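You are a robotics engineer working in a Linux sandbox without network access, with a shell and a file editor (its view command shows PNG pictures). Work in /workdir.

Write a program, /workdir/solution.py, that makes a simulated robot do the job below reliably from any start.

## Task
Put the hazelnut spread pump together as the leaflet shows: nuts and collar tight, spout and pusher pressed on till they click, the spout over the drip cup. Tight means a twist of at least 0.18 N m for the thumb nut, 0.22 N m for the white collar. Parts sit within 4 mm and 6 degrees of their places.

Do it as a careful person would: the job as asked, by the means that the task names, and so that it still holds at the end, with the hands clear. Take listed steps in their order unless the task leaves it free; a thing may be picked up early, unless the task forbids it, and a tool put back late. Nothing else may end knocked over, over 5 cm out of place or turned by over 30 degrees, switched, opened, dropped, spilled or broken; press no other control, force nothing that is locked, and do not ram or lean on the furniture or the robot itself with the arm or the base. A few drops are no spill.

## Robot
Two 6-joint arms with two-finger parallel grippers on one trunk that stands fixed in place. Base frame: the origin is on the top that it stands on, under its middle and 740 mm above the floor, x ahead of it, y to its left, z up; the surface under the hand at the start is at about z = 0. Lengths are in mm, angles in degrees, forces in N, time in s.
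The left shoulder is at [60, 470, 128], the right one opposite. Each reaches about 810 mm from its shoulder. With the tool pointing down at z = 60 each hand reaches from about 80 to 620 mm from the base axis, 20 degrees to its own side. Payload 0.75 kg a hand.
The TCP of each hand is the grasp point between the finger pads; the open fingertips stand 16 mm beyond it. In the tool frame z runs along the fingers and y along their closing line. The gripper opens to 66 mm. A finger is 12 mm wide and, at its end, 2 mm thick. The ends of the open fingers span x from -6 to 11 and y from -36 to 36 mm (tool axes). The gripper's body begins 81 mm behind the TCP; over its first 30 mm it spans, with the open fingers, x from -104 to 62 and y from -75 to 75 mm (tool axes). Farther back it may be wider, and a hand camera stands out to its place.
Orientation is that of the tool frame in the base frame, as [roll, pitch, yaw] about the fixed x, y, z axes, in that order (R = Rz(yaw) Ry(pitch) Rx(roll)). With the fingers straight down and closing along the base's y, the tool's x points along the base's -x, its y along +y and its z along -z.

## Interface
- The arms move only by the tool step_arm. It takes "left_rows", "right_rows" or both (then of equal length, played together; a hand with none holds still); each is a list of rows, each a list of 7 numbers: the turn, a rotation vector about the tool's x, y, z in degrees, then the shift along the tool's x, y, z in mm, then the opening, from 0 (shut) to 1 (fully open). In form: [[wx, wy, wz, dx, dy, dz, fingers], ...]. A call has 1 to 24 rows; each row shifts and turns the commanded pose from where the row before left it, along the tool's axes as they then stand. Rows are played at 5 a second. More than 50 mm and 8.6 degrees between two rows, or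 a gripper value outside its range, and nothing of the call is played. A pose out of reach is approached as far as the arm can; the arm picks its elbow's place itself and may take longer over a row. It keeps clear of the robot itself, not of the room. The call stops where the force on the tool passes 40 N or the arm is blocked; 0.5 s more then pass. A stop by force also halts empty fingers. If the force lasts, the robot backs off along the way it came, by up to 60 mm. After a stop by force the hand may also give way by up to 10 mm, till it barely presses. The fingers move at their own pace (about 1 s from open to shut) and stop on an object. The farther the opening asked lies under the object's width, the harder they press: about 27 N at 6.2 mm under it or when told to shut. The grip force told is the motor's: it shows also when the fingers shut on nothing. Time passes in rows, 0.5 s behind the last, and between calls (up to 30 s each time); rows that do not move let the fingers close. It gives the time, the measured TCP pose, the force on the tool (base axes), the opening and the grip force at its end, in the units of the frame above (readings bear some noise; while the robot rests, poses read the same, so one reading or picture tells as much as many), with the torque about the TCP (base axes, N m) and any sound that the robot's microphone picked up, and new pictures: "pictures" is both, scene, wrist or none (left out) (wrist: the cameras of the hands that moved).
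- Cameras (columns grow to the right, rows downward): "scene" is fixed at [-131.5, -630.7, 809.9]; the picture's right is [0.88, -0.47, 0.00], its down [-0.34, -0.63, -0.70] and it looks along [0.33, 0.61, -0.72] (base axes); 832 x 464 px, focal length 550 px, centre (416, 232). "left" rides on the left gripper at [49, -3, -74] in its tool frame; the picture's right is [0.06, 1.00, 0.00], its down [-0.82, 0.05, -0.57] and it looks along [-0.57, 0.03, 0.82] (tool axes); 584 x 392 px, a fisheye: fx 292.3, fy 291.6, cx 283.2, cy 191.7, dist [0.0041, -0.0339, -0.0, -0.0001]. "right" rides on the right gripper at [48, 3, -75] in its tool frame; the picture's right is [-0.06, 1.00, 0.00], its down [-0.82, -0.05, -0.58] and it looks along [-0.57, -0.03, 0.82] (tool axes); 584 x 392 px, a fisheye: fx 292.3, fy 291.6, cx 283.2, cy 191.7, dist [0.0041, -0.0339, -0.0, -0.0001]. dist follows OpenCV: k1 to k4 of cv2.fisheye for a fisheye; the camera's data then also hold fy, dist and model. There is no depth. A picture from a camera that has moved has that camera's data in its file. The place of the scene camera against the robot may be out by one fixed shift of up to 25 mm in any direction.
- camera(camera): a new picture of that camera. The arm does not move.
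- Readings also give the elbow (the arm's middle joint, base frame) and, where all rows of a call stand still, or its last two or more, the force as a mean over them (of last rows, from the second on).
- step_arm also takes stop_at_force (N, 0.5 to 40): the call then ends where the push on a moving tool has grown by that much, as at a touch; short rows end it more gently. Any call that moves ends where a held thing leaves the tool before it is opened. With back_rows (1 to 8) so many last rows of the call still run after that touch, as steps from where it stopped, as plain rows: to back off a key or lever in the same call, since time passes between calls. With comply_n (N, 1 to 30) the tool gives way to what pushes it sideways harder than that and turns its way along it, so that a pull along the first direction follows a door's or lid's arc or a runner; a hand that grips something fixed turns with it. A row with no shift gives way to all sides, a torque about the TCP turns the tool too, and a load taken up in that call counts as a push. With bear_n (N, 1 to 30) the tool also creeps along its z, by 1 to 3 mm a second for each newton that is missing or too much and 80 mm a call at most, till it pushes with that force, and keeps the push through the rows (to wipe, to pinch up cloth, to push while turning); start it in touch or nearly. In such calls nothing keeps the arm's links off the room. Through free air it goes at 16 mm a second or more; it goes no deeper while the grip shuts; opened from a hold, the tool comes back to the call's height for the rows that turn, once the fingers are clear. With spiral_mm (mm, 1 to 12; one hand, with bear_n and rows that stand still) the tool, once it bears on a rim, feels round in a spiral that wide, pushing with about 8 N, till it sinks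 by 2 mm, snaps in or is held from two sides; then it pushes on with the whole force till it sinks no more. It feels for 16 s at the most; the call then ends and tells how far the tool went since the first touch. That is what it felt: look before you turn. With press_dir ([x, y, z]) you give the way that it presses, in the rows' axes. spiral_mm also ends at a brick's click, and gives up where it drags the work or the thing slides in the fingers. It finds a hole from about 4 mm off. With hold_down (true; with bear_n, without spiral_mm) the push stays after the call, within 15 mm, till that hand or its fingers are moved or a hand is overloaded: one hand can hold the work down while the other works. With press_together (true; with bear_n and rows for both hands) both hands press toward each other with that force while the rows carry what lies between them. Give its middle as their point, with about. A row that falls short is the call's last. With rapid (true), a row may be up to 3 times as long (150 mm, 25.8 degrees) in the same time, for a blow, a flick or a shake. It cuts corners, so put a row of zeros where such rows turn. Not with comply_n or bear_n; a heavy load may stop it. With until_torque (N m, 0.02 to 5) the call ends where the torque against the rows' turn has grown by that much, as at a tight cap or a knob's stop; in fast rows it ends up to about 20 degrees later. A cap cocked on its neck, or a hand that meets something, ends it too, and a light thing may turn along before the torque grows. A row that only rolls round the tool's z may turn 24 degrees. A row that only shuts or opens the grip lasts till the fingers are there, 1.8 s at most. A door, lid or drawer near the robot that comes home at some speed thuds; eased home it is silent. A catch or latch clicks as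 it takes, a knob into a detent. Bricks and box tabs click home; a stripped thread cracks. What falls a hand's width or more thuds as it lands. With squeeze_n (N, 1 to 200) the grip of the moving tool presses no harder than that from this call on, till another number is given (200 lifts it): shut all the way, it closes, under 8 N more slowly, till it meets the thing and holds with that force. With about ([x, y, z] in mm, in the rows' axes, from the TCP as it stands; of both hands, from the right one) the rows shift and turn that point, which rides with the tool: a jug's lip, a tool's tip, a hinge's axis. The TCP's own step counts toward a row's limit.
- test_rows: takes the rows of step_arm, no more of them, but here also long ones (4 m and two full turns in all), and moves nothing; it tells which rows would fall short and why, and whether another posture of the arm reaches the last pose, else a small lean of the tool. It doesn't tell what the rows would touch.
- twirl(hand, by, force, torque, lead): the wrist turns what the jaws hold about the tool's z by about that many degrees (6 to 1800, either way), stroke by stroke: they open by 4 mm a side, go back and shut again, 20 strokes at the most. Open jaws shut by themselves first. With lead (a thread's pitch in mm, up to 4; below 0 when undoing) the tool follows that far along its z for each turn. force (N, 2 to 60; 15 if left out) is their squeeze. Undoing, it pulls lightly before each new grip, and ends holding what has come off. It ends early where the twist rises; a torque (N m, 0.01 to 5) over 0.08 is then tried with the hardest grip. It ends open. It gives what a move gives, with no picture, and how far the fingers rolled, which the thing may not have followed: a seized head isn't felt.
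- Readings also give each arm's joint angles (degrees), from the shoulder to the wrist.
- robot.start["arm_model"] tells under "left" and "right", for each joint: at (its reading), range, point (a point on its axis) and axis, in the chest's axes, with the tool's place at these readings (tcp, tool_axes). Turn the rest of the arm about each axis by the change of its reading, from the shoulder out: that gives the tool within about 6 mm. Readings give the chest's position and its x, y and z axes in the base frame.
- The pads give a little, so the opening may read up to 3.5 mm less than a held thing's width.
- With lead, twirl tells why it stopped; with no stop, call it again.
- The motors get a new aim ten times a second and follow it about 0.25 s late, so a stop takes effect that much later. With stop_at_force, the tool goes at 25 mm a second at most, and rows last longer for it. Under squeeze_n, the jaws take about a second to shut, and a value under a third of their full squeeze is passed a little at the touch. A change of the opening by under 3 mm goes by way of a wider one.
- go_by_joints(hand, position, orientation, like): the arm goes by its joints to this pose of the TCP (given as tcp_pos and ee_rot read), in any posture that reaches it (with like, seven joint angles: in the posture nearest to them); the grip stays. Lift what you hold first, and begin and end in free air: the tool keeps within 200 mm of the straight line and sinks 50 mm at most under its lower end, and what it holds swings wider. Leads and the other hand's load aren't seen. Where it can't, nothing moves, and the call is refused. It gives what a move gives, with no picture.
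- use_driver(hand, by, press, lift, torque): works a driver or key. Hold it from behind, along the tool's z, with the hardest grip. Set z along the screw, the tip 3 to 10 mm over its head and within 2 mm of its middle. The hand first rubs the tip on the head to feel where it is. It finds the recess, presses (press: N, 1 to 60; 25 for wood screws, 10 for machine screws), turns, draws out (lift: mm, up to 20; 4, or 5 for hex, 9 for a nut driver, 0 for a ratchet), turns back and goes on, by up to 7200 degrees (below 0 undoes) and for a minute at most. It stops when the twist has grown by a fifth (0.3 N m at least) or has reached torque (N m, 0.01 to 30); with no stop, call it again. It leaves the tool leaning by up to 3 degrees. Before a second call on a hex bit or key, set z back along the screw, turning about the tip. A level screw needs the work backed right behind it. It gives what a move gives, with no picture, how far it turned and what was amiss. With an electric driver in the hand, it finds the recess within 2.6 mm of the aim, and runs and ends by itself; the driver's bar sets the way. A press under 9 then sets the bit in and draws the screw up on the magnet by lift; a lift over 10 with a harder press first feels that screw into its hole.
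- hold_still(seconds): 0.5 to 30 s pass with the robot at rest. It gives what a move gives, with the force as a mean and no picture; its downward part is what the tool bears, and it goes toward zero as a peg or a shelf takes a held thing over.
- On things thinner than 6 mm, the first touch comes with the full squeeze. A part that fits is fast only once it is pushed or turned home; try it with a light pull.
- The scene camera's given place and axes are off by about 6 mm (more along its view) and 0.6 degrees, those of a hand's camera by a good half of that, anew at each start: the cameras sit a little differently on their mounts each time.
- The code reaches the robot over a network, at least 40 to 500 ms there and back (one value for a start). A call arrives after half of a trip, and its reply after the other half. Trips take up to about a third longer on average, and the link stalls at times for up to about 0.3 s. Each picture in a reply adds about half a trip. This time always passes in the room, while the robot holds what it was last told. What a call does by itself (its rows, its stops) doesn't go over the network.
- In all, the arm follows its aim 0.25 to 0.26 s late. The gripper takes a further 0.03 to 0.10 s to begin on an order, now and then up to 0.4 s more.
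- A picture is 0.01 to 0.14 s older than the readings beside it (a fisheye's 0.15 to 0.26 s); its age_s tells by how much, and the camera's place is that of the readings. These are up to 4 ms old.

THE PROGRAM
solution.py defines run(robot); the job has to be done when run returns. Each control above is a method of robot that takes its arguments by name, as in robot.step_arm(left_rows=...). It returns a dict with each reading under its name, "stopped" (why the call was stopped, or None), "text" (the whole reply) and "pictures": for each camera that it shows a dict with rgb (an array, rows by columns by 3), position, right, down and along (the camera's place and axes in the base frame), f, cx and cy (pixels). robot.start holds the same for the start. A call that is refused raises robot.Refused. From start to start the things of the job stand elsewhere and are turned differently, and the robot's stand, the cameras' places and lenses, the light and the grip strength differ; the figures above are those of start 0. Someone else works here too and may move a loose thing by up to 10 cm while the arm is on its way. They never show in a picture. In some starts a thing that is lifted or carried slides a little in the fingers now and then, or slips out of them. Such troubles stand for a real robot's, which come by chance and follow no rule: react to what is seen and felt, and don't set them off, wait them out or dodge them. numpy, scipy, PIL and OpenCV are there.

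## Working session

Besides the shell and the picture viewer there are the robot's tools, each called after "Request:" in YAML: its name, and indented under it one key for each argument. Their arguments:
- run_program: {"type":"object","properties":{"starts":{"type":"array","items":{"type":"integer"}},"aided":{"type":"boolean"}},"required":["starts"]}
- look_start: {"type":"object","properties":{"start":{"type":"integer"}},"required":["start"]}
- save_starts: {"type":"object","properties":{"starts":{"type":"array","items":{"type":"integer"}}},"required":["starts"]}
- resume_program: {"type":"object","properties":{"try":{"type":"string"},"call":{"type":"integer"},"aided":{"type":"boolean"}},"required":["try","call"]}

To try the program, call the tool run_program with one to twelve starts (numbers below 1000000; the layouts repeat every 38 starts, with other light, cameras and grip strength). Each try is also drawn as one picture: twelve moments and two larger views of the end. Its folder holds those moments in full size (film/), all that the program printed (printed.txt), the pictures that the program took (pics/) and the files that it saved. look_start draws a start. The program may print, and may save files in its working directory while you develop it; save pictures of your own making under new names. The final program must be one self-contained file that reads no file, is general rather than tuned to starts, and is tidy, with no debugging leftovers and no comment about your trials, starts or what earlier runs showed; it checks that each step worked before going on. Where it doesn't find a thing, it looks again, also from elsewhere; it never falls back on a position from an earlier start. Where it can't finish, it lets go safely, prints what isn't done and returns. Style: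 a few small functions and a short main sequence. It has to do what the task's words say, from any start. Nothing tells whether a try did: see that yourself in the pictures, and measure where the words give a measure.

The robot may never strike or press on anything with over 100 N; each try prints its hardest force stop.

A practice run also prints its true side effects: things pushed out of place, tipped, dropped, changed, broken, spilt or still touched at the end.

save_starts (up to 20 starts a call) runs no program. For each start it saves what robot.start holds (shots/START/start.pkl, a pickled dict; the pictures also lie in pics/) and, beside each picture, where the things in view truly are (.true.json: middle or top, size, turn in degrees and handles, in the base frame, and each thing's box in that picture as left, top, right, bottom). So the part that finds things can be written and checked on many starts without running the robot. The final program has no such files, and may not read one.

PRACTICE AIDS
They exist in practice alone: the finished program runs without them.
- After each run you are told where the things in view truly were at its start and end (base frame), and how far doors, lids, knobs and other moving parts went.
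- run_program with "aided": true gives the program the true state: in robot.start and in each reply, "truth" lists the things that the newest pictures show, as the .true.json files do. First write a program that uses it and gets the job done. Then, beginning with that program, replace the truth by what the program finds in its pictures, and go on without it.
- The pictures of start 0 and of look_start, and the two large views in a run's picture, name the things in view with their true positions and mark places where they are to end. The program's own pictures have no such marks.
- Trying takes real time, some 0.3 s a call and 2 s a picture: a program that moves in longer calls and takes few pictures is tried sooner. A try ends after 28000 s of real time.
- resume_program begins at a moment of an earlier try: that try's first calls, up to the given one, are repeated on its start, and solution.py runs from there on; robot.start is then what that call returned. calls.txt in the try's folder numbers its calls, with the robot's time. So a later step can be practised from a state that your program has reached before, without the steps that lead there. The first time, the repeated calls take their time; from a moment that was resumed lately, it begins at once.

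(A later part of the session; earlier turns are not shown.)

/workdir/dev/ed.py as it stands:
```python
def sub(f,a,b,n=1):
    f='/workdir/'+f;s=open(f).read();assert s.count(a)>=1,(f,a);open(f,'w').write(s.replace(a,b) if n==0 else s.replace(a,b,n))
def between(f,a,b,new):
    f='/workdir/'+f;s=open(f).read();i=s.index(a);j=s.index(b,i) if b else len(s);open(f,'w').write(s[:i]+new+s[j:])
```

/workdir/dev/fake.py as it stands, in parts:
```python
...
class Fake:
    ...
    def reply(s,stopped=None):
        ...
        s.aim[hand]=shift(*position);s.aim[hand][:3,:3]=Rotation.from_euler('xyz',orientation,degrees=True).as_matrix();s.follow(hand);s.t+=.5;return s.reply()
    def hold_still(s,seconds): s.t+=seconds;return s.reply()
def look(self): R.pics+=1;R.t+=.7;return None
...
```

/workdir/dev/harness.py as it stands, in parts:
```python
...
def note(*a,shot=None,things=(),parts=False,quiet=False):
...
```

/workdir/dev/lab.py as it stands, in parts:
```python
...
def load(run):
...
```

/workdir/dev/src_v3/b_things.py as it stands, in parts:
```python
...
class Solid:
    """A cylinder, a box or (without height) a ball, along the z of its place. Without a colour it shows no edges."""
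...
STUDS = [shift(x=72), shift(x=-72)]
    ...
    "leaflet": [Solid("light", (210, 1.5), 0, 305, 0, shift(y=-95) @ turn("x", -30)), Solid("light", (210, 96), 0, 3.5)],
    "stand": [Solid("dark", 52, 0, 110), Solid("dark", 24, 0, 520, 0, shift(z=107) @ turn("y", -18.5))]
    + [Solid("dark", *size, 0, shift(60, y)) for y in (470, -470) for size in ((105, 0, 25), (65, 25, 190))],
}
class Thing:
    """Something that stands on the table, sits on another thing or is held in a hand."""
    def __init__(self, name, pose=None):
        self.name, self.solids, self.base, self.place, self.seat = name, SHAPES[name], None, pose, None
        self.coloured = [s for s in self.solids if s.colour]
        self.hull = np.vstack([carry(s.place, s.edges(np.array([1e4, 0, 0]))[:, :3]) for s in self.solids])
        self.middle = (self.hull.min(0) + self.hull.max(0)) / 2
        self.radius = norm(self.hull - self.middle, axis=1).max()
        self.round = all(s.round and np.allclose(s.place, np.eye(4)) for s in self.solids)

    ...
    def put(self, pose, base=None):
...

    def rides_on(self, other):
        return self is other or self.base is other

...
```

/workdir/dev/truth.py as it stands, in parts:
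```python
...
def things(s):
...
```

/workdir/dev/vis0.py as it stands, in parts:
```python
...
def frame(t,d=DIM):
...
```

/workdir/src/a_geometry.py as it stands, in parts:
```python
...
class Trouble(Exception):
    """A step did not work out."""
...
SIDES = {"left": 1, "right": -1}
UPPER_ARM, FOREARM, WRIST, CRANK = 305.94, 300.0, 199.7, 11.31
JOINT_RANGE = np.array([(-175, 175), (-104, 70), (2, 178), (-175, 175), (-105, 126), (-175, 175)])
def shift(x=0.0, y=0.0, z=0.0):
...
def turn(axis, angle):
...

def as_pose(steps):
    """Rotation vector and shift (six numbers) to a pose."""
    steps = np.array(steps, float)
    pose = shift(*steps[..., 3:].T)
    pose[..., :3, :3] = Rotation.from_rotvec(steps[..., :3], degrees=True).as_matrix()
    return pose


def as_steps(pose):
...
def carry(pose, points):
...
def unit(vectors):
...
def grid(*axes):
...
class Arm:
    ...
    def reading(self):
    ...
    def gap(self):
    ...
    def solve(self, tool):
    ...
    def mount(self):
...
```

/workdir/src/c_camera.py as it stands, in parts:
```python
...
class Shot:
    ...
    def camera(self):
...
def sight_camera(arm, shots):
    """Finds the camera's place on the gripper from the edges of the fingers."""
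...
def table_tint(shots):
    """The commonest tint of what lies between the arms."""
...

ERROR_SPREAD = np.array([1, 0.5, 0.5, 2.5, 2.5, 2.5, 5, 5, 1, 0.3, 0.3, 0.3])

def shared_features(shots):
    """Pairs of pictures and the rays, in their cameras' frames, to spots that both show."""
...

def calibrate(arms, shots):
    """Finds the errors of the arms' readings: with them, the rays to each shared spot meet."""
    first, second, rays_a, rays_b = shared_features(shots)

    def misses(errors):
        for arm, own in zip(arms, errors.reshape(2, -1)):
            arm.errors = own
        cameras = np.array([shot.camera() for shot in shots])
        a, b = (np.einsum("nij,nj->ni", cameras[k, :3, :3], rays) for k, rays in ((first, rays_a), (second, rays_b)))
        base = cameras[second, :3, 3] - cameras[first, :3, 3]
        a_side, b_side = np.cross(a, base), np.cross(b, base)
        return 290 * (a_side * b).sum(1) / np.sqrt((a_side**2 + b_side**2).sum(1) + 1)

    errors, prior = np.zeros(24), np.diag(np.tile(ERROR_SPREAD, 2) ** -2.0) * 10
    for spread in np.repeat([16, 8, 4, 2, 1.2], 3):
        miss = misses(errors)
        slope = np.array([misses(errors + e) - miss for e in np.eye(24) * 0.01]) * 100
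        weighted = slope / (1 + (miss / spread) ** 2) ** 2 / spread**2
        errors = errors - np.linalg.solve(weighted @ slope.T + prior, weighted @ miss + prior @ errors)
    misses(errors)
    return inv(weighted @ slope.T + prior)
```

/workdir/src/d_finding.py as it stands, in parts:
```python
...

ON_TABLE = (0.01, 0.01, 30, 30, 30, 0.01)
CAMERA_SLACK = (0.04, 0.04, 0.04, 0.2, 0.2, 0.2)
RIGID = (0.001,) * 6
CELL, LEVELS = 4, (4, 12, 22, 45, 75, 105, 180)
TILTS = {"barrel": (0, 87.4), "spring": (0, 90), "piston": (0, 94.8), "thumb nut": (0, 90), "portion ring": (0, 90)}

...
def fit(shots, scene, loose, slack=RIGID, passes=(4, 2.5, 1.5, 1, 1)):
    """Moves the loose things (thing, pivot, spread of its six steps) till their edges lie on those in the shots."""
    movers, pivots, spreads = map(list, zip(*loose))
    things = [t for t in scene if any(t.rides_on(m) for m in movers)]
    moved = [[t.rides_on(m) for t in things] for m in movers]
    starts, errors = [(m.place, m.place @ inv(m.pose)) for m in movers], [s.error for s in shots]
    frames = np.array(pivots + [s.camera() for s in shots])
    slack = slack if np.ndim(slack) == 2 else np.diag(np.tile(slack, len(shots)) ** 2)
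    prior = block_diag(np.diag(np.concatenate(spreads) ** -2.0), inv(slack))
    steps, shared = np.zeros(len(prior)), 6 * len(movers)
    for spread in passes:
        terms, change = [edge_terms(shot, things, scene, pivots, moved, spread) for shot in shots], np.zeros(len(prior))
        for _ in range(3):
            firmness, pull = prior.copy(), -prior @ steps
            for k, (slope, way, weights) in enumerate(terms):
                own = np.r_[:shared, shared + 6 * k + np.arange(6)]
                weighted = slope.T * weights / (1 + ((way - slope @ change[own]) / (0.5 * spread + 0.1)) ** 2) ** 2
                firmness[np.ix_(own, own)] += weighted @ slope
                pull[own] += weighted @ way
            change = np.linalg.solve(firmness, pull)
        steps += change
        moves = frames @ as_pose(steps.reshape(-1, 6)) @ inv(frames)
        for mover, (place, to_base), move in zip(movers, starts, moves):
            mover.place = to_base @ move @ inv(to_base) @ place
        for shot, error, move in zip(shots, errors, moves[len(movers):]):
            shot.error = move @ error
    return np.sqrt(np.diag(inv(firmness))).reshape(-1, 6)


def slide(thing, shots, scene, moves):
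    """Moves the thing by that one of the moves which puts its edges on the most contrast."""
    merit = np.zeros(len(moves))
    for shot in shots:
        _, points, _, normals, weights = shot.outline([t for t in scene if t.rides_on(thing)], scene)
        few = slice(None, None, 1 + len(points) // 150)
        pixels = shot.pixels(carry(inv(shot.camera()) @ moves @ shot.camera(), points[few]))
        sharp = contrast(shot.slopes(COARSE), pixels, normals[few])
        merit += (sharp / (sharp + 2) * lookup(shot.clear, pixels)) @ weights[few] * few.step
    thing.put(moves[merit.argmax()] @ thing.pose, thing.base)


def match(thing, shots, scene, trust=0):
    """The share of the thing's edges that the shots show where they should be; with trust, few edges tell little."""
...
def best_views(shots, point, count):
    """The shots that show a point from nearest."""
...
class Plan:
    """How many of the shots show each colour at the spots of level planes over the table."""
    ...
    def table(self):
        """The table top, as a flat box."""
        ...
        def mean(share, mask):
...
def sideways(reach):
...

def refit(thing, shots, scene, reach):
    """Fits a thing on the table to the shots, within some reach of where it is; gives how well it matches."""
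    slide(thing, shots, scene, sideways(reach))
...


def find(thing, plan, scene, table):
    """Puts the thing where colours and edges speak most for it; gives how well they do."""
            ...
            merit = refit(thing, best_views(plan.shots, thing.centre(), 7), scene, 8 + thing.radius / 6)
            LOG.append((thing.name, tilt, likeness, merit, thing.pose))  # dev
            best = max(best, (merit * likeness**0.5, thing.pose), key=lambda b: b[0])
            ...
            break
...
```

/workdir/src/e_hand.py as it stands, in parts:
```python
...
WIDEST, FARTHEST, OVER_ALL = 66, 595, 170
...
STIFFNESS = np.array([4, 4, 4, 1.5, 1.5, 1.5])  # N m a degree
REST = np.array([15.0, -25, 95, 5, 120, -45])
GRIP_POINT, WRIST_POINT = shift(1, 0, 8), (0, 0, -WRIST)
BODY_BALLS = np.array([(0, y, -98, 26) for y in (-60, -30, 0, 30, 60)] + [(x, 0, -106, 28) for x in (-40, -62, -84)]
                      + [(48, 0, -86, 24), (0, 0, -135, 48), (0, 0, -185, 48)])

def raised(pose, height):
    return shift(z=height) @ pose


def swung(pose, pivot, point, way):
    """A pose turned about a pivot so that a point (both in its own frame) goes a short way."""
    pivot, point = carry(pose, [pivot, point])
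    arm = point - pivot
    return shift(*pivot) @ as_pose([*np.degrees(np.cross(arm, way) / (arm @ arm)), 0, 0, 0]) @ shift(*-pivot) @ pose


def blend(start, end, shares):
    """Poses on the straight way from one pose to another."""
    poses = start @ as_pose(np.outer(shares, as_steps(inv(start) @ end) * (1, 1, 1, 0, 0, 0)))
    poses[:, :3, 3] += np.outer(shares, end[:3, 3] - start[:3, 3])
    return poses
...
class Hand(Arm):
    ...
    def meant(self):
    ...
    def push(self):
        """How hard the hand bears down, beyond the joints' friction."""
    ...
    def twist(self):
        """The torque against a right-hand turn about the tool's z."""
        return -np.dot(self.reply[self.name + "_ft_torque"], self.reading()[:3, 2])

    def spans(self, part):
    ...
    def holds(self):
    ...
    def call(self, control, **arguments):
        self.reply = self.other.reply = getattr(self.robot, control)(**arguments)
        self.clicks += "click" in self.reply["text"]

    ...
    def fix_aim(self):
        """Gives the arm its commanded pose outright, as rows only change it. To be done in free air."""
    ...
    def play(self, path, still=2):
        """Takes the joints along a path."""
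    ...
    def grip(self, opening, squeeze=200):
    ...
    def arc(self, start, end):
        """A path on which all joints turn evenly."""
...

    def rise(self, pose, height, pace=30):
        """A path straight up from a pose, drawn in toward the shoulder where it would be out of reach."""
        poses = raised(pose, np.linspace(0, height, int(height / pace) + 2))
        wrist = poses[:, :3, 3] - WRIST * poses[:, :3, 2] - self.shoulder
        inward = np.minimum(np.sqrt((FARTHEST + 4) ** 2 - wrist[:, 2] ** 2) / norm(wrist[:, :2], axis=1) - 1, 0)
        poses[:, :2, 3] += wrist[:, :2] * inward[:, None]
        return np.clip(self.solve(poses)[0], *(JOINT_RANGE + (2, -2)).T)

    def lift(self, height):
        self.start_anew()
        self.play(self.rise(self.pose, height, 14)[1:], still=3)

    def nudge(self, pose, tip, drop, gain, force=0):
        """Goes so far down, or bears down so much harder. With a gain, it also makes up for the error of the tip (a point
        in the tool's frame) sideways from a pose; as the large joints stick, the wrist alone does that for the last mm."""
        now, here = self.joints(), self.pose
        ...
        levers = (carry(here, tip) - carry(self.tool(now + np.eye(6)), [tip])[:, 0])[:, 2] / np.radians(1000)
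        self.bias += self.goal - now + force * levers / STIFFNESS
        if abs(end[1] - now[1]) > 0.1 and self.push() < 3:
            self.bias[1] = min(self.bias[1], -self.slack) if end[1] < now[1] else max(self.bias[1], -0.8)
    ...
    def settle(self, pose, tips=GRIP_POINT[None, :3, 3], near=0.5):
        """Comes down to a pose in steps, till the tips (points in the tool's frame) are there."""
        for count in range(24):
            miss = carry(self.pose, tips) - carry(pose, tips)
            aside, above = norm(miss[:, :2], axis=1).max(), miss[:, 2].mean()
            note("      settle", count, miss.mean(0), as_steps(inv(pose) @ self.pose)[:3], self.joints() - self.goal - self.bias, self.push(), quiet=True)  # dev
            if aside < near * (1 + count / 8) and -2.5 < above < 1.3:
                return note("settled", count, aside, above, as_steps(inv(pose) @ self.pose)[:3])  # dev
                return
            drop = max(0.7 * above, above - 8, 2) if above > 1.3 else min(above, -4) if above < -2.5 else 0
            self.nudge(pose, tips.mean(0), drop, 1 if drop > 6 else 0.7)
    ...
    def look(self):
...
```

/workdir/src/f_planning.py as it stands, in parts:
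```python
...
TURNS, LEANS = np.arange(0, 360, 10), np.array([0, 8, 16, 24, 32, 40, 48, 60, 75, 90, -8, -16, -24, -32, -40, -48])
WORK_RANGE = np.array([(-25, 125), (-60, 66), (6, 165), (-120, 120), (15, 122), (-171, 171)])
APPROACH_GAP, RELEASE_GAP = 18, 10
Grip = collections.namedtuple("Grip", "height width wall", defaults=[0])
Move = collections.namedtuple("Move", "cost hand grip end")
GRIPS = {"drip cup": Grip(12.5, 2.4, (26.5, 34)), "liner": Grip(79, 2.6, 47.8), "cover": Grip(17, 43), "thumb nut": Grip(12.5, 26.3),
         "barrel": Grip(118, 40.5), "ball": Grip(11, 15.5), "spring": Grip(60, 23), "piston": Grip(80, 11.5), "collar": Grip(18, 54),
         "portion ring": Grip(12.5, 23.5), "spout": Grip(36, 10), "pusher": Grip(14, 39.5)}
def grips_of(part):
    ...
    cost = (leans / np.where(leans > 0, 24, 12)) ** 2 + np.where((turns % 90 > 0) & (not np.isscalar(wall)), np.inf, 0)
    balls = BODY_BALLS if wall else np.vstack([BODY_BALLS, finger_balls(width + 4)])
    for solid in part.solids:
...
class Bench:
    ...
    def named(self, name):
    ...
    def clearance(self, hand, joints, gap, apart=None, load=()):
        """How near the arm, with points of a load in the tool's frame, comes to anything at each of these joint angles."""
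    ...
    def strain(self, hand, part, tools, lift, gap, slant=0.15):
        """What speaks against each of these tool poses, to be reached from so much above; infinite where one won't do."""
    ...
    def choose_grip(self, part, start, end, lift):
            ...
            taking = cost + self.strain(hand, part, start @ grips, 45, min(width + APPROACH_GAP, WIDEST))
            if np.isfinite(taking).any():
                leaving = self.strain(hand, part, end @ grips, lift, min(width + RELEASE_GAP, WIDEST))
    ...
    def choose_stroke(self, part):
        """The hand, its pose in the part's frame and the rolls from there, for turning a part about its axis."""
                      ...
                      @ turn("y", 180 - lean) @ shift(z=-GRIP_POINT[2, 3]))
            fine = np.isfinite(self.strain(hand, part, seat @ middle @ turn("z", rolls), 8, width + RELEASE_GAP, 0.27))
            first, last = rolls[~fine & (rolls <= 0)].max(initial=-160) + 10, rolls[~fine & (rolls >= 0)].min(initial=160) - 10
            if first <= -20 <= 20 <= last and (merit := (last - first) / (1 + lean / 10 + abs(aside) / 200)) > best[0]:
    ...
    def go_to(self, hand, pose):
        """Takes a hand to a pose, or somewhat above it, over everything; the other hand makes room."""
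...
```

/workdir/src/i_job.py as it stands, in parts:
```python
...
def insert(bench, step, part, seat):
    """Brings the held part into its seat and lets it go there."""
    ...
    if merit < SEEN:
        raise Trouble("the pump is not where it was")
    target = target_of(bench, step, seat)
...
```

View /tmp/a.png

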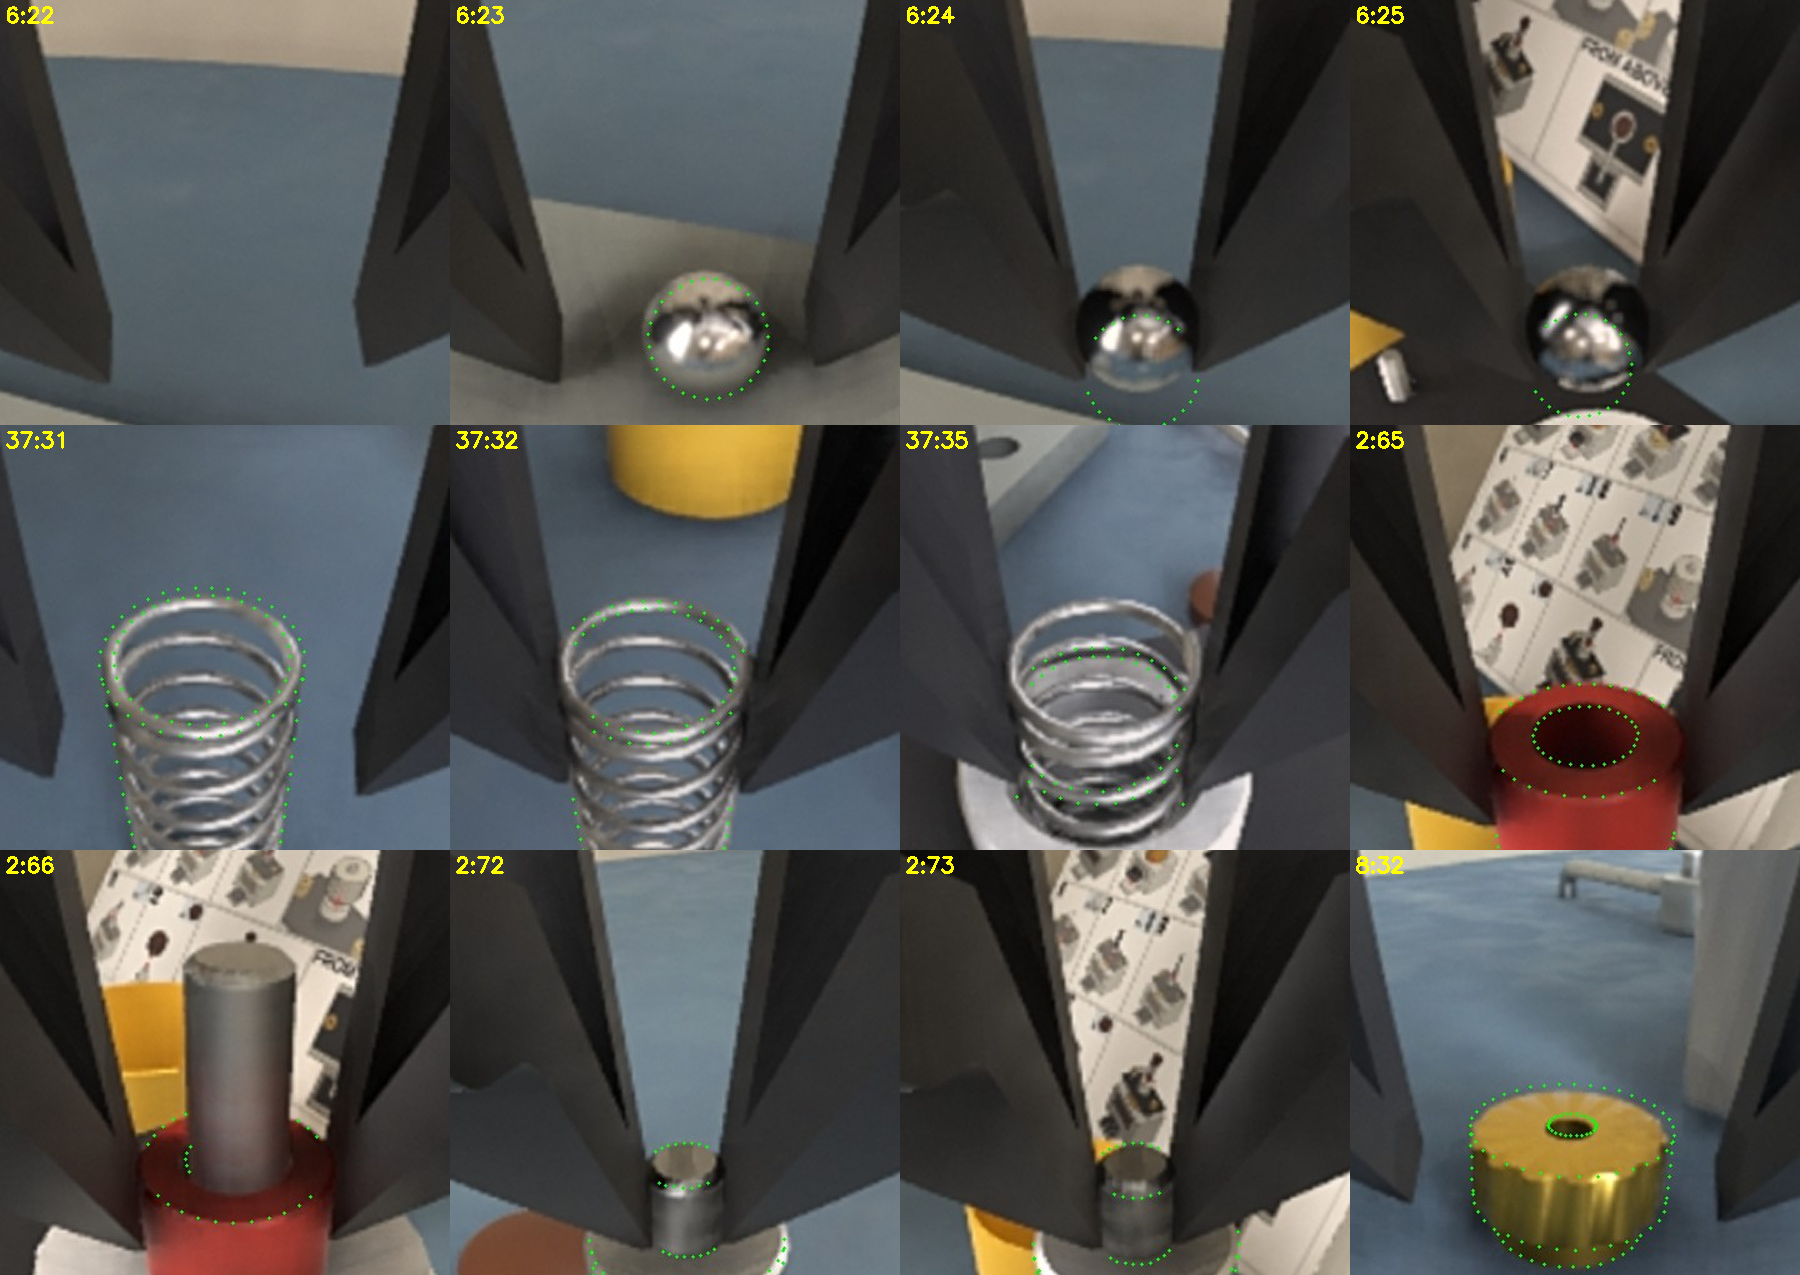

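```bash
cd /workdir; cp -r src dev/src028; python3 - <<'EOF'
import sys;sys.path.insert(0,'dev')
from ed import *
# geometry
sub('src/e_hand.py','''def raised(pose, height):
    return shift(z=height) @ pose


''','')
sub('src/a_geometry.py','''def as_pose(steps):''','''def raised(pose, height):
    return shift(z=height) @ pose


def upright(pose):
    """That pose, standing flat on the table."""
    return shift(*pose[:2, 3]) @ turn("z", np.degrees(np.arctan2(pose[1, 0], pose[0, 0])))


def about(pivot, move):
    """A move, given in a pivot's frame, as one in the base frame."""
    return pivot @ move @ inv(pivot)


def as_pose(steps):''')
between('src/g_looking.py','def upright(pose):','def check_on_table','')
# things
sub('src/b_things.py','''Solid("dark", 24, 0, 520, 0, shift(z=107) @ turn("y", -18.5))]
    + [Solid("dark", *size, 0, shift(60, y)) for y in (470, -470) for size in ((105, 0, 25), (65, 25, 190))],''',
'''Solid("dark", 32, 0, 520, 0, shift(z=107) @ turn("y", -18.5))]
    + [Solid("dark", 105, 0, 220, 0, shift(60, y)) for y in (470, -470)],''')
sub('src/b_things.py','''        self.round = all(''','''        self.missed_at, self.gripped_as = [], []
        self.round = all(''')
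sub('src/b_things.py','''    def rides_on(''','''    def lay_down(self):
        pose = upright(self.pose) if self.pose[2, 2] > 0.9 else self.pose
        self.put(raised(pose, -carry(pose, self.hull)[:, 2].min()))

    def rides_on(''')
# camera
between('src/c_camera.py','def calibrate(arms, shots):',None,'''def cameras_with(errors, arms, shots):
    for arm, own in zip(arms, errors.reshape(2, -1)):
        arm.errors = own
    return np.array([shot.camera() for shot in shots])


def calibrate(arms, shots):
    """Finds the errors of the arms' readings: with them, the rays to each shared spot meet."""
    first, second, rays_a, rays_b = shared_features(shots)

    def misses(errors):
        cameras = cameras_with(errors, arms, shots)
        a, b = (np.einsum("nij,nj->ni", cameras[k, :3, :3], rays) for k, rays in ((first, rays_a), (second, rays_b)))
        base = cameras[second, :3, 3] - cameras[first, :3, 3]
        a_side, b_side = np.cross(a, base), np.cross(b, base)
        return 290 * (a_side * b).sum(1) / np.sqrt((a_side**2 + b_side**2).sum(1) + 1)

    errors, prior = np.zeros(24), np.diag(ERROR_SPREAD ** -2.0) * 10
    for spread in np.repeat([16, 8, 4, 2, 1.2], 3):
        miss = misses(errors)
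        slope = np.array([misses(errors + e) - miss for e in np.eye(24) * 0.01]) * 100
        weighted = slope / (1 + (miss / spread) ** 2) ** 2 / spread**2
        errors = errors - np.linalg.solve(weighted @ slope.T + prior, weighted @ miss + prior @ errors)
    cameras_with(errors, arms, shots)
''')
sub('src/c_camera.py','ERROR_SPREAD = np.array([1, 0.5, 0.5, 2.5, 2.5, 2.5, 5, 5, 1, 0.3, 0.3, 0.3])','ERROR_SPREAD = np.tile([1, 0.5, 0.5, 2.5, 2.5, 2.5, 5, 5, 1, 0.3, 0.3, 0.3], len(SIDES))')
# finding
sub('src/d_finding.py','''ON_TABLE = (0.01, 0.01, 30, 30, 30, 0.01)
''','''ON_TABLE, UNDER_HAND = (0.01, 0.01, 30, 30, 30, 0.01), (0.01, 0.01, 30, 30, 30, 0.6)
''')
sub('src/d_finding.py','''    """Moves the loose things (thing, pivot, spread of its six steps) till their edges lie on those in the shots."""''',
'''    """Moves the loose things (thing, pivot, spread of its six steps) till their edges lie on those in the shots.
    The cameras move too, within their slack (six spreads, or the covariance of all their steps)."""''')
sub('src/d_finding.py','''frames @ as_pose(steps.reshape(-1, 6)) @ inv(frames)''','about(frames, as_pose(steps.reshape(-1, 6)))')
sub('src/d_finding.py','''to_base @ move @ inv(to_base) @ place''','about(to_base, move) @ place')
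sub('src/d_finding.py','''    return np.sqrt(np.diag(inv(firmness))).reshape(-1, 6)
''','''

def recalibrate(arms, shots, scene, things):
    """Corrects the arms' errors so that these things, of known size, stand on the table in all shots."""
    errors = np.concatenate([arm.errors for arm in arms])
    changed = [cameras_with(errors + e, arms, shots) for e in np.eye(24) * 0.01]
    back = inv(cameras_with(errors, arms, shots))
    effects = np.array([as_steps(back @ cameras).ravel() for cameras in changed]) * 100
    slack = effects.T * ERROR_SPREAD**2 @ effects + np.diag(np.tile(CAMERA_SLACK, len(shots)) ** 2)
    fit(shots, scene, [(thing, shift(*thing.centre()), ON_TABLE) for thing in things], slack, (3, 2, 1.5, 1))
    steps = as_steps(back @ cameras_with(errors, arms, shots)).ravel()
    for shot in shots:
        shot.error = np.eye(4)
    cameras_with(errors + ERROR_SPREAD**2 * (effects @ np.linalg.solve(slack, steps)), arms, shots)
''')
sub('src/d_finding.py','''carry(inv(shot.camera()) @ moves @ shot.camera(), points[few])''','carry(about(inv(shot.camera()), moves), points[few])')
between('src/d_finding.py','def refit(','def find(','''def refit(thing, shots, scene, reach, spread=ON_TABLE):
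    """Fits a thing on the table to the shots, within some reach of where it is; gives how well it matches."""
    thing.lay_down()
    slide(thing, shots, scene, sideways(reach))
    fit(shots, scene, [(thing, shift(*thing.centre()), spread)], passes=(4, 2.5, 1.5, 1))
    return match(thing, shots, scene)


''')
sub('src/d_finding.py','''            LOG.append(''','''            merit *= 0.65 ** sum(norm(thing.centre() - spot) < 15 for spot in thing.missed_at)
            LOG.append(''')
# hand
sub('src/e_hand.py','''        """The torque against a right-hand turn about the tool's z."""
        return -np.dot(self.reply[self.name + "_ft_torque"], self.reading()[:3, 2])''','''        """The torque against a right-hand turn about the tool's z, beyond the joint's friction."""
        return -np.dot(self.reply[self.name + "_ft_torque"], self.reading()[:3, 2]) - 0.05''')
sub('src/e_hand.py','''self.clicks += "click" in self.reply["text"]''','''self.clicks += any(sound in self.reply["text"] for sound in ("click", "snap"))''')
between('src/e_hand.py','    def rise(','    def lift(','''    def rise(self, pose, height, pace=30):
        """A path straight up from a pose, as far as that is within reach and the elbow does not swing far back."""
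        poses = raised(pose, np.linspace(0, height, int(height / pace) + 2))
        wrist = poses[:, :3, 3] - WRIST * poses[:, :3, 2] - self.shoulder
        nearest, farthest = np.sqrt(np.maximum([FOREARM**2 - (wrist[:, 2] - 290) ** 2, (FARTHEST + 4) ** 2 - wrist[:, 2] ** 2], 0))
        out = norm(wrist[:, :2], axis=1)
        poses[:, :2, 3] += unit(wrist[:, :2]) * (np.clip(out, nearest - 100, farthest) - out)[:, None]
        return np.clip(self.solve(poses)[0], *(JOINT_RANGE + (2, -2)).T)

    def ease(self):
        """Stops bearing on anything, and stays where it is."""
        self.bias = np.array([0, -1.2, -0.3, 0, 0, 0])
        self.play([self.joints()], still=1)

''')
sub('src/e_hand.py','''        self.bias += self.goal - now + force * levers / STIFFNESS
''','''        self.bias = np.clip(self.bias + self.goal - now + force * levers / STIFFNESS, -5, 5)
''')
sub('src/e_hand.py','''            if aside < near * (1 + count / 8) and -2.5 < above < 1.3:''','''            if self.push() > 12:
                raise Trouble("the hand meets something")
            if aside < near * (1 + count / 8) and lowest < above < highest:''')
sub('src/e_hand.py','''        for count in range(24):
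            miss''','''        lowest, highest = -2 - near, 2.5 * near
        for count in range(24):
            miss''')
sub('src/e_hand.py','if above > 1.3 else min(above, -4) if above < -2.5 else 0','if above > highest else min(above, -4) if above < lowest else 0')
# planning
sub('src/f_planning.py','(-60, 66), (6, 165)','(-30, 66), (6, 165)')
sub('src/f_planning.py','''    balls = BODY_BALLS if wall''','''    cost += 2 * np.cos(np.radians(turns)) ** 2 * (part.name == "cover")  # it cannot rock along the closing line
    balls = BODY_BALLS if wall''')
sub('src/f_planning.py','''            if np.isfinite(taking).any():''','''            for earlier in part.gripped_as:
                taking += 2 * np.exp(-norm((start @ grips - earlier)[..., :3, :3], axis=(-1, -2)) ** 2 / 0.6)
            if np.isfinite(taking).any():''')
sub('src/f_planning.py','''            fine = np.isfinite(self.strain(hand, part, seat @ middle @ turn("z", rolls), 8, width + RELEASE_GAP, 0.27))
''','''            tools = seat @ np.concatenate([middle @ turn("z", rolls), turn("z", [SWING, -SWING]) @ middle])
            fine = np.isfinite(self.strain(hand, part, tools, 8, width + RELEASE_GAP, 0.27))
            fine = fine[:-2] & fine[-2:].all()
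''')
sub('src/f_planning.py','APPROACH_GAP, RELEASE_GAP = 18, 10','APPROACH_GAP, RELEASE_GAP, SWING = 18, 10, 20')
EOF
cat > src/g_looking.py <<'EOF'
# ---------------------------------------------------------------- keeping track of things

SURVEY = np.array([REST, (20, -5, 75, -10, 90, -90), (25, 5, 65, -20, 120, -110), (45, -10, 80, -15, 100, -110),
                   (65, 5, 70, -30, 95, -110), (72, -10, 80, -20, 110, -55), (80, -20, 90, 0, 115, 20), (50, 5, 65, 20, 115, 40),
                   (15, 10, 60, 30, 120, 60), (30, -10, 85, 25, 115, 25), (40, -20, 90, 0, 110, -45), (20, -10, 80, 5, 120, -45),
                   (15, -20, 90, -5, 115, -20)])
LARGE = ["housing", "leaflet", "liner", "block", "cover", "barrel", "collar", "drip cup", "pusher"]
SMALL = ["portion ring", "thumb nut", "thumb nut", "piston", "spout", "spring"]
BALL_REST, NOWHERE = shift(93, 0, 27), shift(z=-1000)
AS_HELD, SLIPPED = (0.5, 0.5, 1, 0.25, 0.5, 0.25), (2, 4, 3, 3, 0.8, 3)
IN_VIEW, AS_BEFORE = (0.25, 0.25, 1, 3, 3, 1.5), (0.05, 0.05, 0.1, 0.4, 0.4, 0.3)
PLAY = collections.defaultdict(lambda: (0.5, 0.5, 0.01, 0.6, 0.6, 0.7), {
    "drip cup": (1, 1, 2, 1.5, 1.5, 1), "cover": (0.15, 0.15, 0.4, 0.6, 0.6, 0.3), "barrel": (0.2, 0.2, 0.01, 0.6, 0.6, 0.5),
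    "piston": (2.5, 2.5, 0.01, 1, 1, 1.5), "spout": (2, 2, 4, 1, 1, 1.5), "pusher": (2, 2, 0.01, 1, 1, 1.5)})
SEEN = 0.27


def look_over_table(bench):
    """Pictures of the whole table, by one empty hand after the other; each time from somewhat other places."""
    shots, aside = [], np.sin(2.2 * bench.surveys) * np.array([6, 0, 0, 0, 0, -20])
    bench.surveys += 1
    for hand in [hand for hand in bench.hands if not hand.load]:
        hand.opening = WIDEST
        for joints in SURVEY + aside:
            hand.play(hand.arc(hand.goal, joints), still=3)
            shots.append(hand.look())
        hand.play(hand.arc(hand.goal, REST), still=0)
    return shots


def find_things(bench, plan):
    """Finds all things on the table that these pictures do not show in their known places."""
    missing = []
    for thing in [thing for thing in bench.scene if thing.base is None and thing.name != "stand"]:
        if thing.place is NOWHERE or refit(thing, best_views(plan.shots, thing.centre(), 7), bench.scene, 8) < 0.35:
            thing.put(NOWHERE)
            missing.append(thing)
    for thing in missing:
        merit = find(thing, plan, bench.scene, bench.table)
        note("found", thing.name, merit, thing.pose[:3, 3], thing.pose[2, 2], things=[thing])  # dev
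        if thing.name == "ball" and merit < 0.2:
            thing.base, thing.place = bench.named("block")[0], BALL_REST


def survey(bench):
    """Calibrates the arms and finds all things."""
    for hand in bench.hands:
        hand.play(np.vstack([hand.arc(hand.goal, drawn_in := np.r_[hand.goal[0], REST[1:]]), hand.arc(drawn_in, REST)]))
        hand.fix_aim()
    shots = look_over_table(bench)
    for hand in bench.hands:
        sight_camera(hand, [shot for shot in shots if shot.arm is hand])
    calibrate(bench.hands, shots)
    for hand in bench.hands:
        hand.table_tint = table_tint([shot for shot in shots if shot.arm is hand])
    plan, large = Plan(shots), [Thing(name, NOWHERE) for name in LARGE]
    bench.table, bench.scene = plan.table(), [Thing("stand", np.eye(4))] + large
    find_things(bench, plan)
    recalibrate(bench.hands, shots, bench.scene, [t for t in large if t.name != "leaflet" and t.place is not NOWHERE])
    bench.scene += [Thing(name, NOWHERE) for name in SMALL]
    find_things(bench, plan)
    bench.scene.append(ball := Thing("ball", BALL_REST))
    ball.base = bench.named("block")[0]


def check_on_table(bench, hand, part, earlier=()):
    """Finds a part anew close to where it was, and waits till it keeps still; gives the picture."""
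    thing = part.base or part
    expected = thing.centre()
    for _ in range(5):
        before, shot = thing.centre(), hand.look()
        refit(thing, [*earlier, shot], bench.scene, 3 if earlier else 8, UNDER_HAND)
        merit = match(thing, [shot], bench.scene)
        note("  on table", merit, thing.centre() - before, shot=shot, things=[part])  # dev
        if merit > SEEN and norm(thing.centre() - before) < 3.5:
            return shot
        if merit <= SEEN and not earlier:
            break
        hand.call("hold_still", seconds=1)
        earlier = ()
    thing.missed_at.append(expected)
    thing.put(NOWHERE)
    raise Trouble(f"the {part.name} is not where it was")


def check_load(bench, hand):
    """Finds how the load sits in the fingers: as before, unless another pose fits clearly better. Gives the picture."""
    part, shot, pivot = hand.load, hand.look(), hand.pose @ GRIP_POINT
    before = part.place  # dev
    fit([shot], bench.scene, [(part, pivot, AS_HELD)], passes=(2, 1.5, 1))
    merit, place = match(part, [shot], bench.scene), part.place
    slips = as_pose(np.transpose(grid([0], np.arange(-9, 9.1, 3), [0], np.arange(-5, 5.1), [0], np.arange(-5, 8.1))))
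    slide(part, [shot], bench.scene, about(pivot, slips))
    fit([shot], bench.scene, [(part, pivot, SLIPPED)])
    slipped = match(part, [shot], bench.scene)
    other = as_steps(inv(GRIP_POINT) @ part.place @ inv(before) @ GRIP_POINT)  # dev
    if slipped < merit + (0.2 if part.name in ("ball", "spring") else 0.08):
        part.place = place
    note("  load", merit, slipped, hand.gap(), as_steps(inv(GRIP_POINT) @ place @ inv(before) @ GRIP_POINT), "kept" if part.place is place else "SLIP", other, shot=shot, things=[part])  # dev
    if not hand.holds() or max(merit, slipped) < 0.15:
        raise Trouble(f"the {part.name} does not sit in the fingers")
    return shot


def measure_pump(bench, shots):
    """Finds the pump, and each part within its play, as these shots have it: so the arm's remaining errors drop out."""
    housing, parts, before = bench.housing, [t for t in bench.scene if t.base is bench.housing], bench.housing.pose
    housing.lay_down()
    for part in parts:
        part.place = part.seat
    slide(housing, shots, bench.scene, sideways(7))
    pivots = [(part, part.pose @ shift(z=110 * (part.name == "barrel")), PLAY[part.name]) for part in parts]
    fit(shots, bench.scene, [(housing, housing.pose @ shift(z=100), IN_VIEW)] + pivots, CAMERA_SLACK)
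    merit = match(housing, shots, bench.scene)
    for shot in shots: note("  pump", merit, as_steps(inv(before) @ housing.pose), shot=shot, things=[housing] + parts, parts=True)  # dev
    if merit < SEEN:
        housing.put(before)
        raise Trouble("the pump is not where it was")
    return shots


def view_pump(bench, hand, tool):
    """Measures the pump with the empty hand, from either side of a tool pose over it; gives the pictures."""
    spot = np.minimum(tool[:3, 3], (np.inf, np.inf, 100))
    for height, dip in sorted(itertools.product(range(25, 200, 20), range(0, 61, 15)), key=sum):
        dipped = tool @ about(shift(*WRIST_POINT), turn("y", dip))
        views = np.array([hand.rise(dipped @ shift(y=y), height)[-1] for y in (0, 35, -35)])
        _, down, along = carry(inv(hand.tool(views[0]) @ hand.mount()), spot)
        if down > -0.5 * along and bench.clearance(hand, views, WIDEST).min() > 15:
            break
    else:
        raise Trouble("the hand finds no view of the pump")
    note("view", height, dip)  # dev
    hand.opening, shots = WIDEST, []
    bench.go_to(hand, hand.tool(views[0]))
    for joints in views[1:]:
        hand.play(hand.arc(hand.goal, joints), still=3)
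        shots.append(hand.look())
    return measure_pump(bench, shots)


def check_seat(bench, hand, part):
    """Looks whether a part sits in the pump: from where the hand is and, in doubt, from elsewhere."""
    with contextlib.suppress(Trouble):
        if match(part, measure_pump(bench, [hand.look()]), bench.scene) > SEEN or part.name in ("ball", "spring"):
            return
    if match(part, view_pump(bench, hand, raised(hand.pose, -50)), bench.scene, trust=30) < SEEN:
        part.put(NOWHERE)
        raise Trouble(f"the {part.name} is not in its place")
EOF
cat > src/h_handling.py <<'EOF'
# ---------------------------------------------------------------- handling parts

SEARCH = ((0, 3), (1.5, 3), (-1.5, 4), (3, 4), (0, 6))  # offsets toward the camera, and how widely to feel round there


def take(bench, hand, part, grip):
    """Grips a part where it is and lifts it."""
    hand.opening = min(GRIPS[part.name].width + APPROACH_GAP, WIDEST)
    bench.go_to(hand, raised(part.pose @ grip, 40))
    shot = check_on_table(bench, hand, part)
    part.gripped_as.append(part.pose @ grip)
    hand.settle(part.pose @ grip, near=0.8)
    check_on_table(bench, hand, part, [shot])
    hand.settle(part.pose @ grip, near=2)
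    hand.grip(0)
    aside = (inv(grip) @ inv(part.pose) @ hand.pose)[1, 3]
    hand.load, hand.taken_from = part, (part.pose, part.base)
    part.put(shift(*hand.pose[:3, 1] * aside) @ part.pose, hand)
    hand.lift(55)
    check_load(bench, hand)


def bring(bench, hand, pose):
    """Takes the load to a pose in free air and looks how it sits now; gives the picture."""
    bench.go_to(hand, pose @ inv(hand.load.place))
    return check_load(bench, hand)


def tips_of(part):
    """The points of a held part that have to hit their mark, in the tool's frame."""
    return (part.place @ np.array(STUDS if part.name == "cover" else [np.eye(4)]))[:, :3, 3]


def feel_round(hand, radius, off=(0, 0, 0)):
    """Rubs the load round from the wrist, in a spiral out and in again, and turns it to and fro a little."""
    centre, tip, poses = hand.meant(), tips_of(hand.load).mean(0), []
    for share in np.linspace(0, 1, 33)[1:]:
        turned = about(shift(*carry(centre, tip)), turn("z", 1.5 * np.sin(16 * np.pi * share))) @ centre
        poses.append(swung(turned, WRIST_POINT, tip, off + radius * np.sin(np.pi * share) * turn("z", 1000 * share)[:3, 0]))
    hand.play(hand.solve(np.array(poses))[0], still=3)


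def descend(hand, target, entry, end):
    """Lowers the load till it bears on something or is past its end; gives its height over the target."""
    part, heights, clicks = hand.load, [np.inf], hand.clicks
    tool, tip = target @ inv(part.place), tips_of(part).mean(0)
    while (height := part.pose[2, 3] - target[2, 3]) > end - 2.5 and hand.clicks == clicks:
        note("    lower", height, "push", hand.push(), (carry(hand.pose, tips_of(part)) - carry(tool, tips_of(part)))[:, :2].ravel(), as_steps(inv(tool) @ hand.pose)[:3], hand.joints() - hand.goal - hand.bias, things=[part])  # dev
        if not hand.holds():
            raise Trouble(f"the {part.name} has left the fingers")
        if hand.push() > (3 if height > heights[-1] - 1.2 else 6) or sum(h < height + 2 for h in heights) > 7:
            break
        heights.append(height)
        drop = 2.5 if height > entry - 5 or hand.push() > 1.5 else np.clip((height - end) / 2, 2.5, 12)
        hand.nudge(tool, tip, drop, 0.5 * (height > entry + 2))
    return height


def lower(hand, target, entry, end, short=3.5):
    """Lowers the load, which enters at one height over the target and rests at another; it feels for the way in."""
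    part, tips = hand.load, tips_of(hand.load)
    to_camera = unit(hand.pose[:3, 0] * (1, 1, 0))
    for aside, radius in SEARCH:
        shifted = shift(*aside * to_camera) @ target
        if outside := part.pose[2, 3] - target[2, 3] > entry - 4:
            hand.settle(raised(shifted, entry + 5) @ inv(part.place), tips)
        if descend(hand, shifted, entry, end) < end + short:
            return
        off = (carry(shifted @ inv(part.place), tips) - carry(hand.pose, tips)).mean(0) * (1, 1, 0)
        note("   feel", aside, radius, off)  # dev
        feel_round(hand, radius, off * (outside and norm(off) < 4))
        if descend(hand, shifted, entry, end) < end + short:
            return
        hand.ease()
    raise Trouble(f"the {part.name} does not go in")


def press_home(hand, target):
    """Presses the load down, harder and harder, till it has clicked."""
    part, before = hand.load, np.inf
    tool, tip = target @ inv(part.place), tips_of(part).mean(0)
    for force in (12, 20, 30):
        for _ in range(20):
            height = part.pose[2, 3] - target[2, 3]
            note("    press", height, "push", hand.push(), (carry(hand.pose, tip) - carry(tool, tip))[:2], as_steps(inv(tool) @ hand.pose)[:3], hand.joints() - hand.goal - hand.bias, things=[part])  # dev
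            if hand.clicks:
                return
            if hand.push() > force or height < -28:
                break
            blocked, before = height > before - 1 and hand.push() > 2, height
            hand.nudge(tool, tip, 0.5 if blocked else 2, 0.4, 2 * blocked)
        feel_round(hand, 2.5)
    if not hand.clicks:
        raise Trouble(f"the {part.name} does not click")


def let_go(hand):
    hand.load = None
    hand.ease()
    hand.grip(hand.gap() + RELEASE_GAP)
    hand.lift(50)


def set_down(bench, hand, pose, base=None):
    """Puts the load down on the table, or on a thing."""
    with contextlib.suppress(Trouble):
        bring(bench, hand, raised(pose, 30))
    if norm((hand.load.pose - pose)[:2, 3]) > 20:
        raise Trouble(f"the {hand.load.name} cannot be put down")
    lower(hand, pose, 0, 0, 6)
    hand.load.put(pose, base)
    let_go(hand)


def shut_on(hand, part, squeeze=200):
    hand.grip(0, squeeze)
    if not hand.spans(part):
        raise Trouble(f"the fingers have missed the {part.name}")


def tighten(hand, part, axis):
    """Turns on in small steps, till the twist is well over what is asked for; gives the most twist and the turn."""
    thread, twists = THREADS[part.name], [0]
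    shut_on(hand, part)
    while len(twists) < 9 and twists[-1] < 1.7 * thread.tight:
        hand.play([hand.solve(about(axis, turn("z", -thread.step)) @ hand.meant())[0]], still=1)
        twists.append(hand.twist())
    note("  tighten", np.round(twists, 2).tolist(), hand.gap(), hand.reply[hand.name + "_ft_force"], things=[part])  # dev
    return max(twists), thread.step * (len(twists) - 1)


def screw(bench, part):
    """Turns a part down its thread, stroke by stroke, and tightens it: the twist has to show in several grips."""
    hand, middle, (first, last) = bench.choose_stroke(part)
    thread, home, opened = THREADS[part.name], SEATS[part.name], GRIPS[part.name].width + RELEASE_GAP
    lean, twists, meets = np.degrees(np.arccos(min(-middle[2, 2], 1))), [], part.seat[2, 3] <= home
    note("strokes", hand.name, first, last, lean, hand.solve(bench.housing.pose @ part.seat @ middle))  # dev

    def axis():
        return shift(*part.pose[:3, 3]) @ upright(bench.housing.pose @ part.seat * (1, 1, 1, 0) + np.diag([0, 0, 0, 1]))

    def roll():
        return as_steps(inv(axis() @ middle) @ hand.meant())[2]

    hand.opening = min(opened, WIDEST)
    bench.go_to(hand, raised(axis() @ middle, 25))
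    for count in range(int(500 * (part.seat[2, 3] - home) / thread.pitch / (last - first)) + 14):
        if count % 4 == 0:
            hand.roll(-roll(), still=3)
            measure_pump(bench, [hand.look()])
        start = axis() @ (turn("z", SWING) @ middle if meets else middle @ turn("z", first))
        hand.play(hand.arc(hand.goal, hand.solve(shift(*(hand.meant() @ GRIP_POINT - start @ GRIP_POINT)[:3, 3]) @ start)[0]))
        hand.settle(start, near=1.1)
        to_go = 360 * (part.seat[2, 3] - home) / thread.pitch
        if meets:
            twist, turned = tighten(hand, part, axis())
            meets = twist > 0.5 * thread.tight
            twists += [twist] * int(meets)
            if sum(t > thread.tight * max(1.1, 1.6 - 0.08 * len(twists)) for t in twists) > 1 + lean / 12:
                let_go(hand)
                return hand
        else:
            shut_on(hand, part, thread.squeeze if lean < 7 else 12)
            stopped = not hand.roll(last - first, 24 if to_go > last - first + 100 else 10, until_torque=0.12)
            turned = (roll() - first) * (1 - lean / 200)
            meets = to_go - turned < (400 if stopped else -100)
            note("  stroke", count, turned, stopped, meets, hand.twist(), (hand.pose - axis() @ middle)[:3, 3], hand.gap(), things=[part])  # dev
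        part.place = part.seat = raised(part.seat, max(-thread.pitch * turned / 360, home - part.seat[2, 3]))
        hand.grip(opened)
    raise Trouble(f"the {part.name} does not get tight")
EOF
```

```text
(no output)
```

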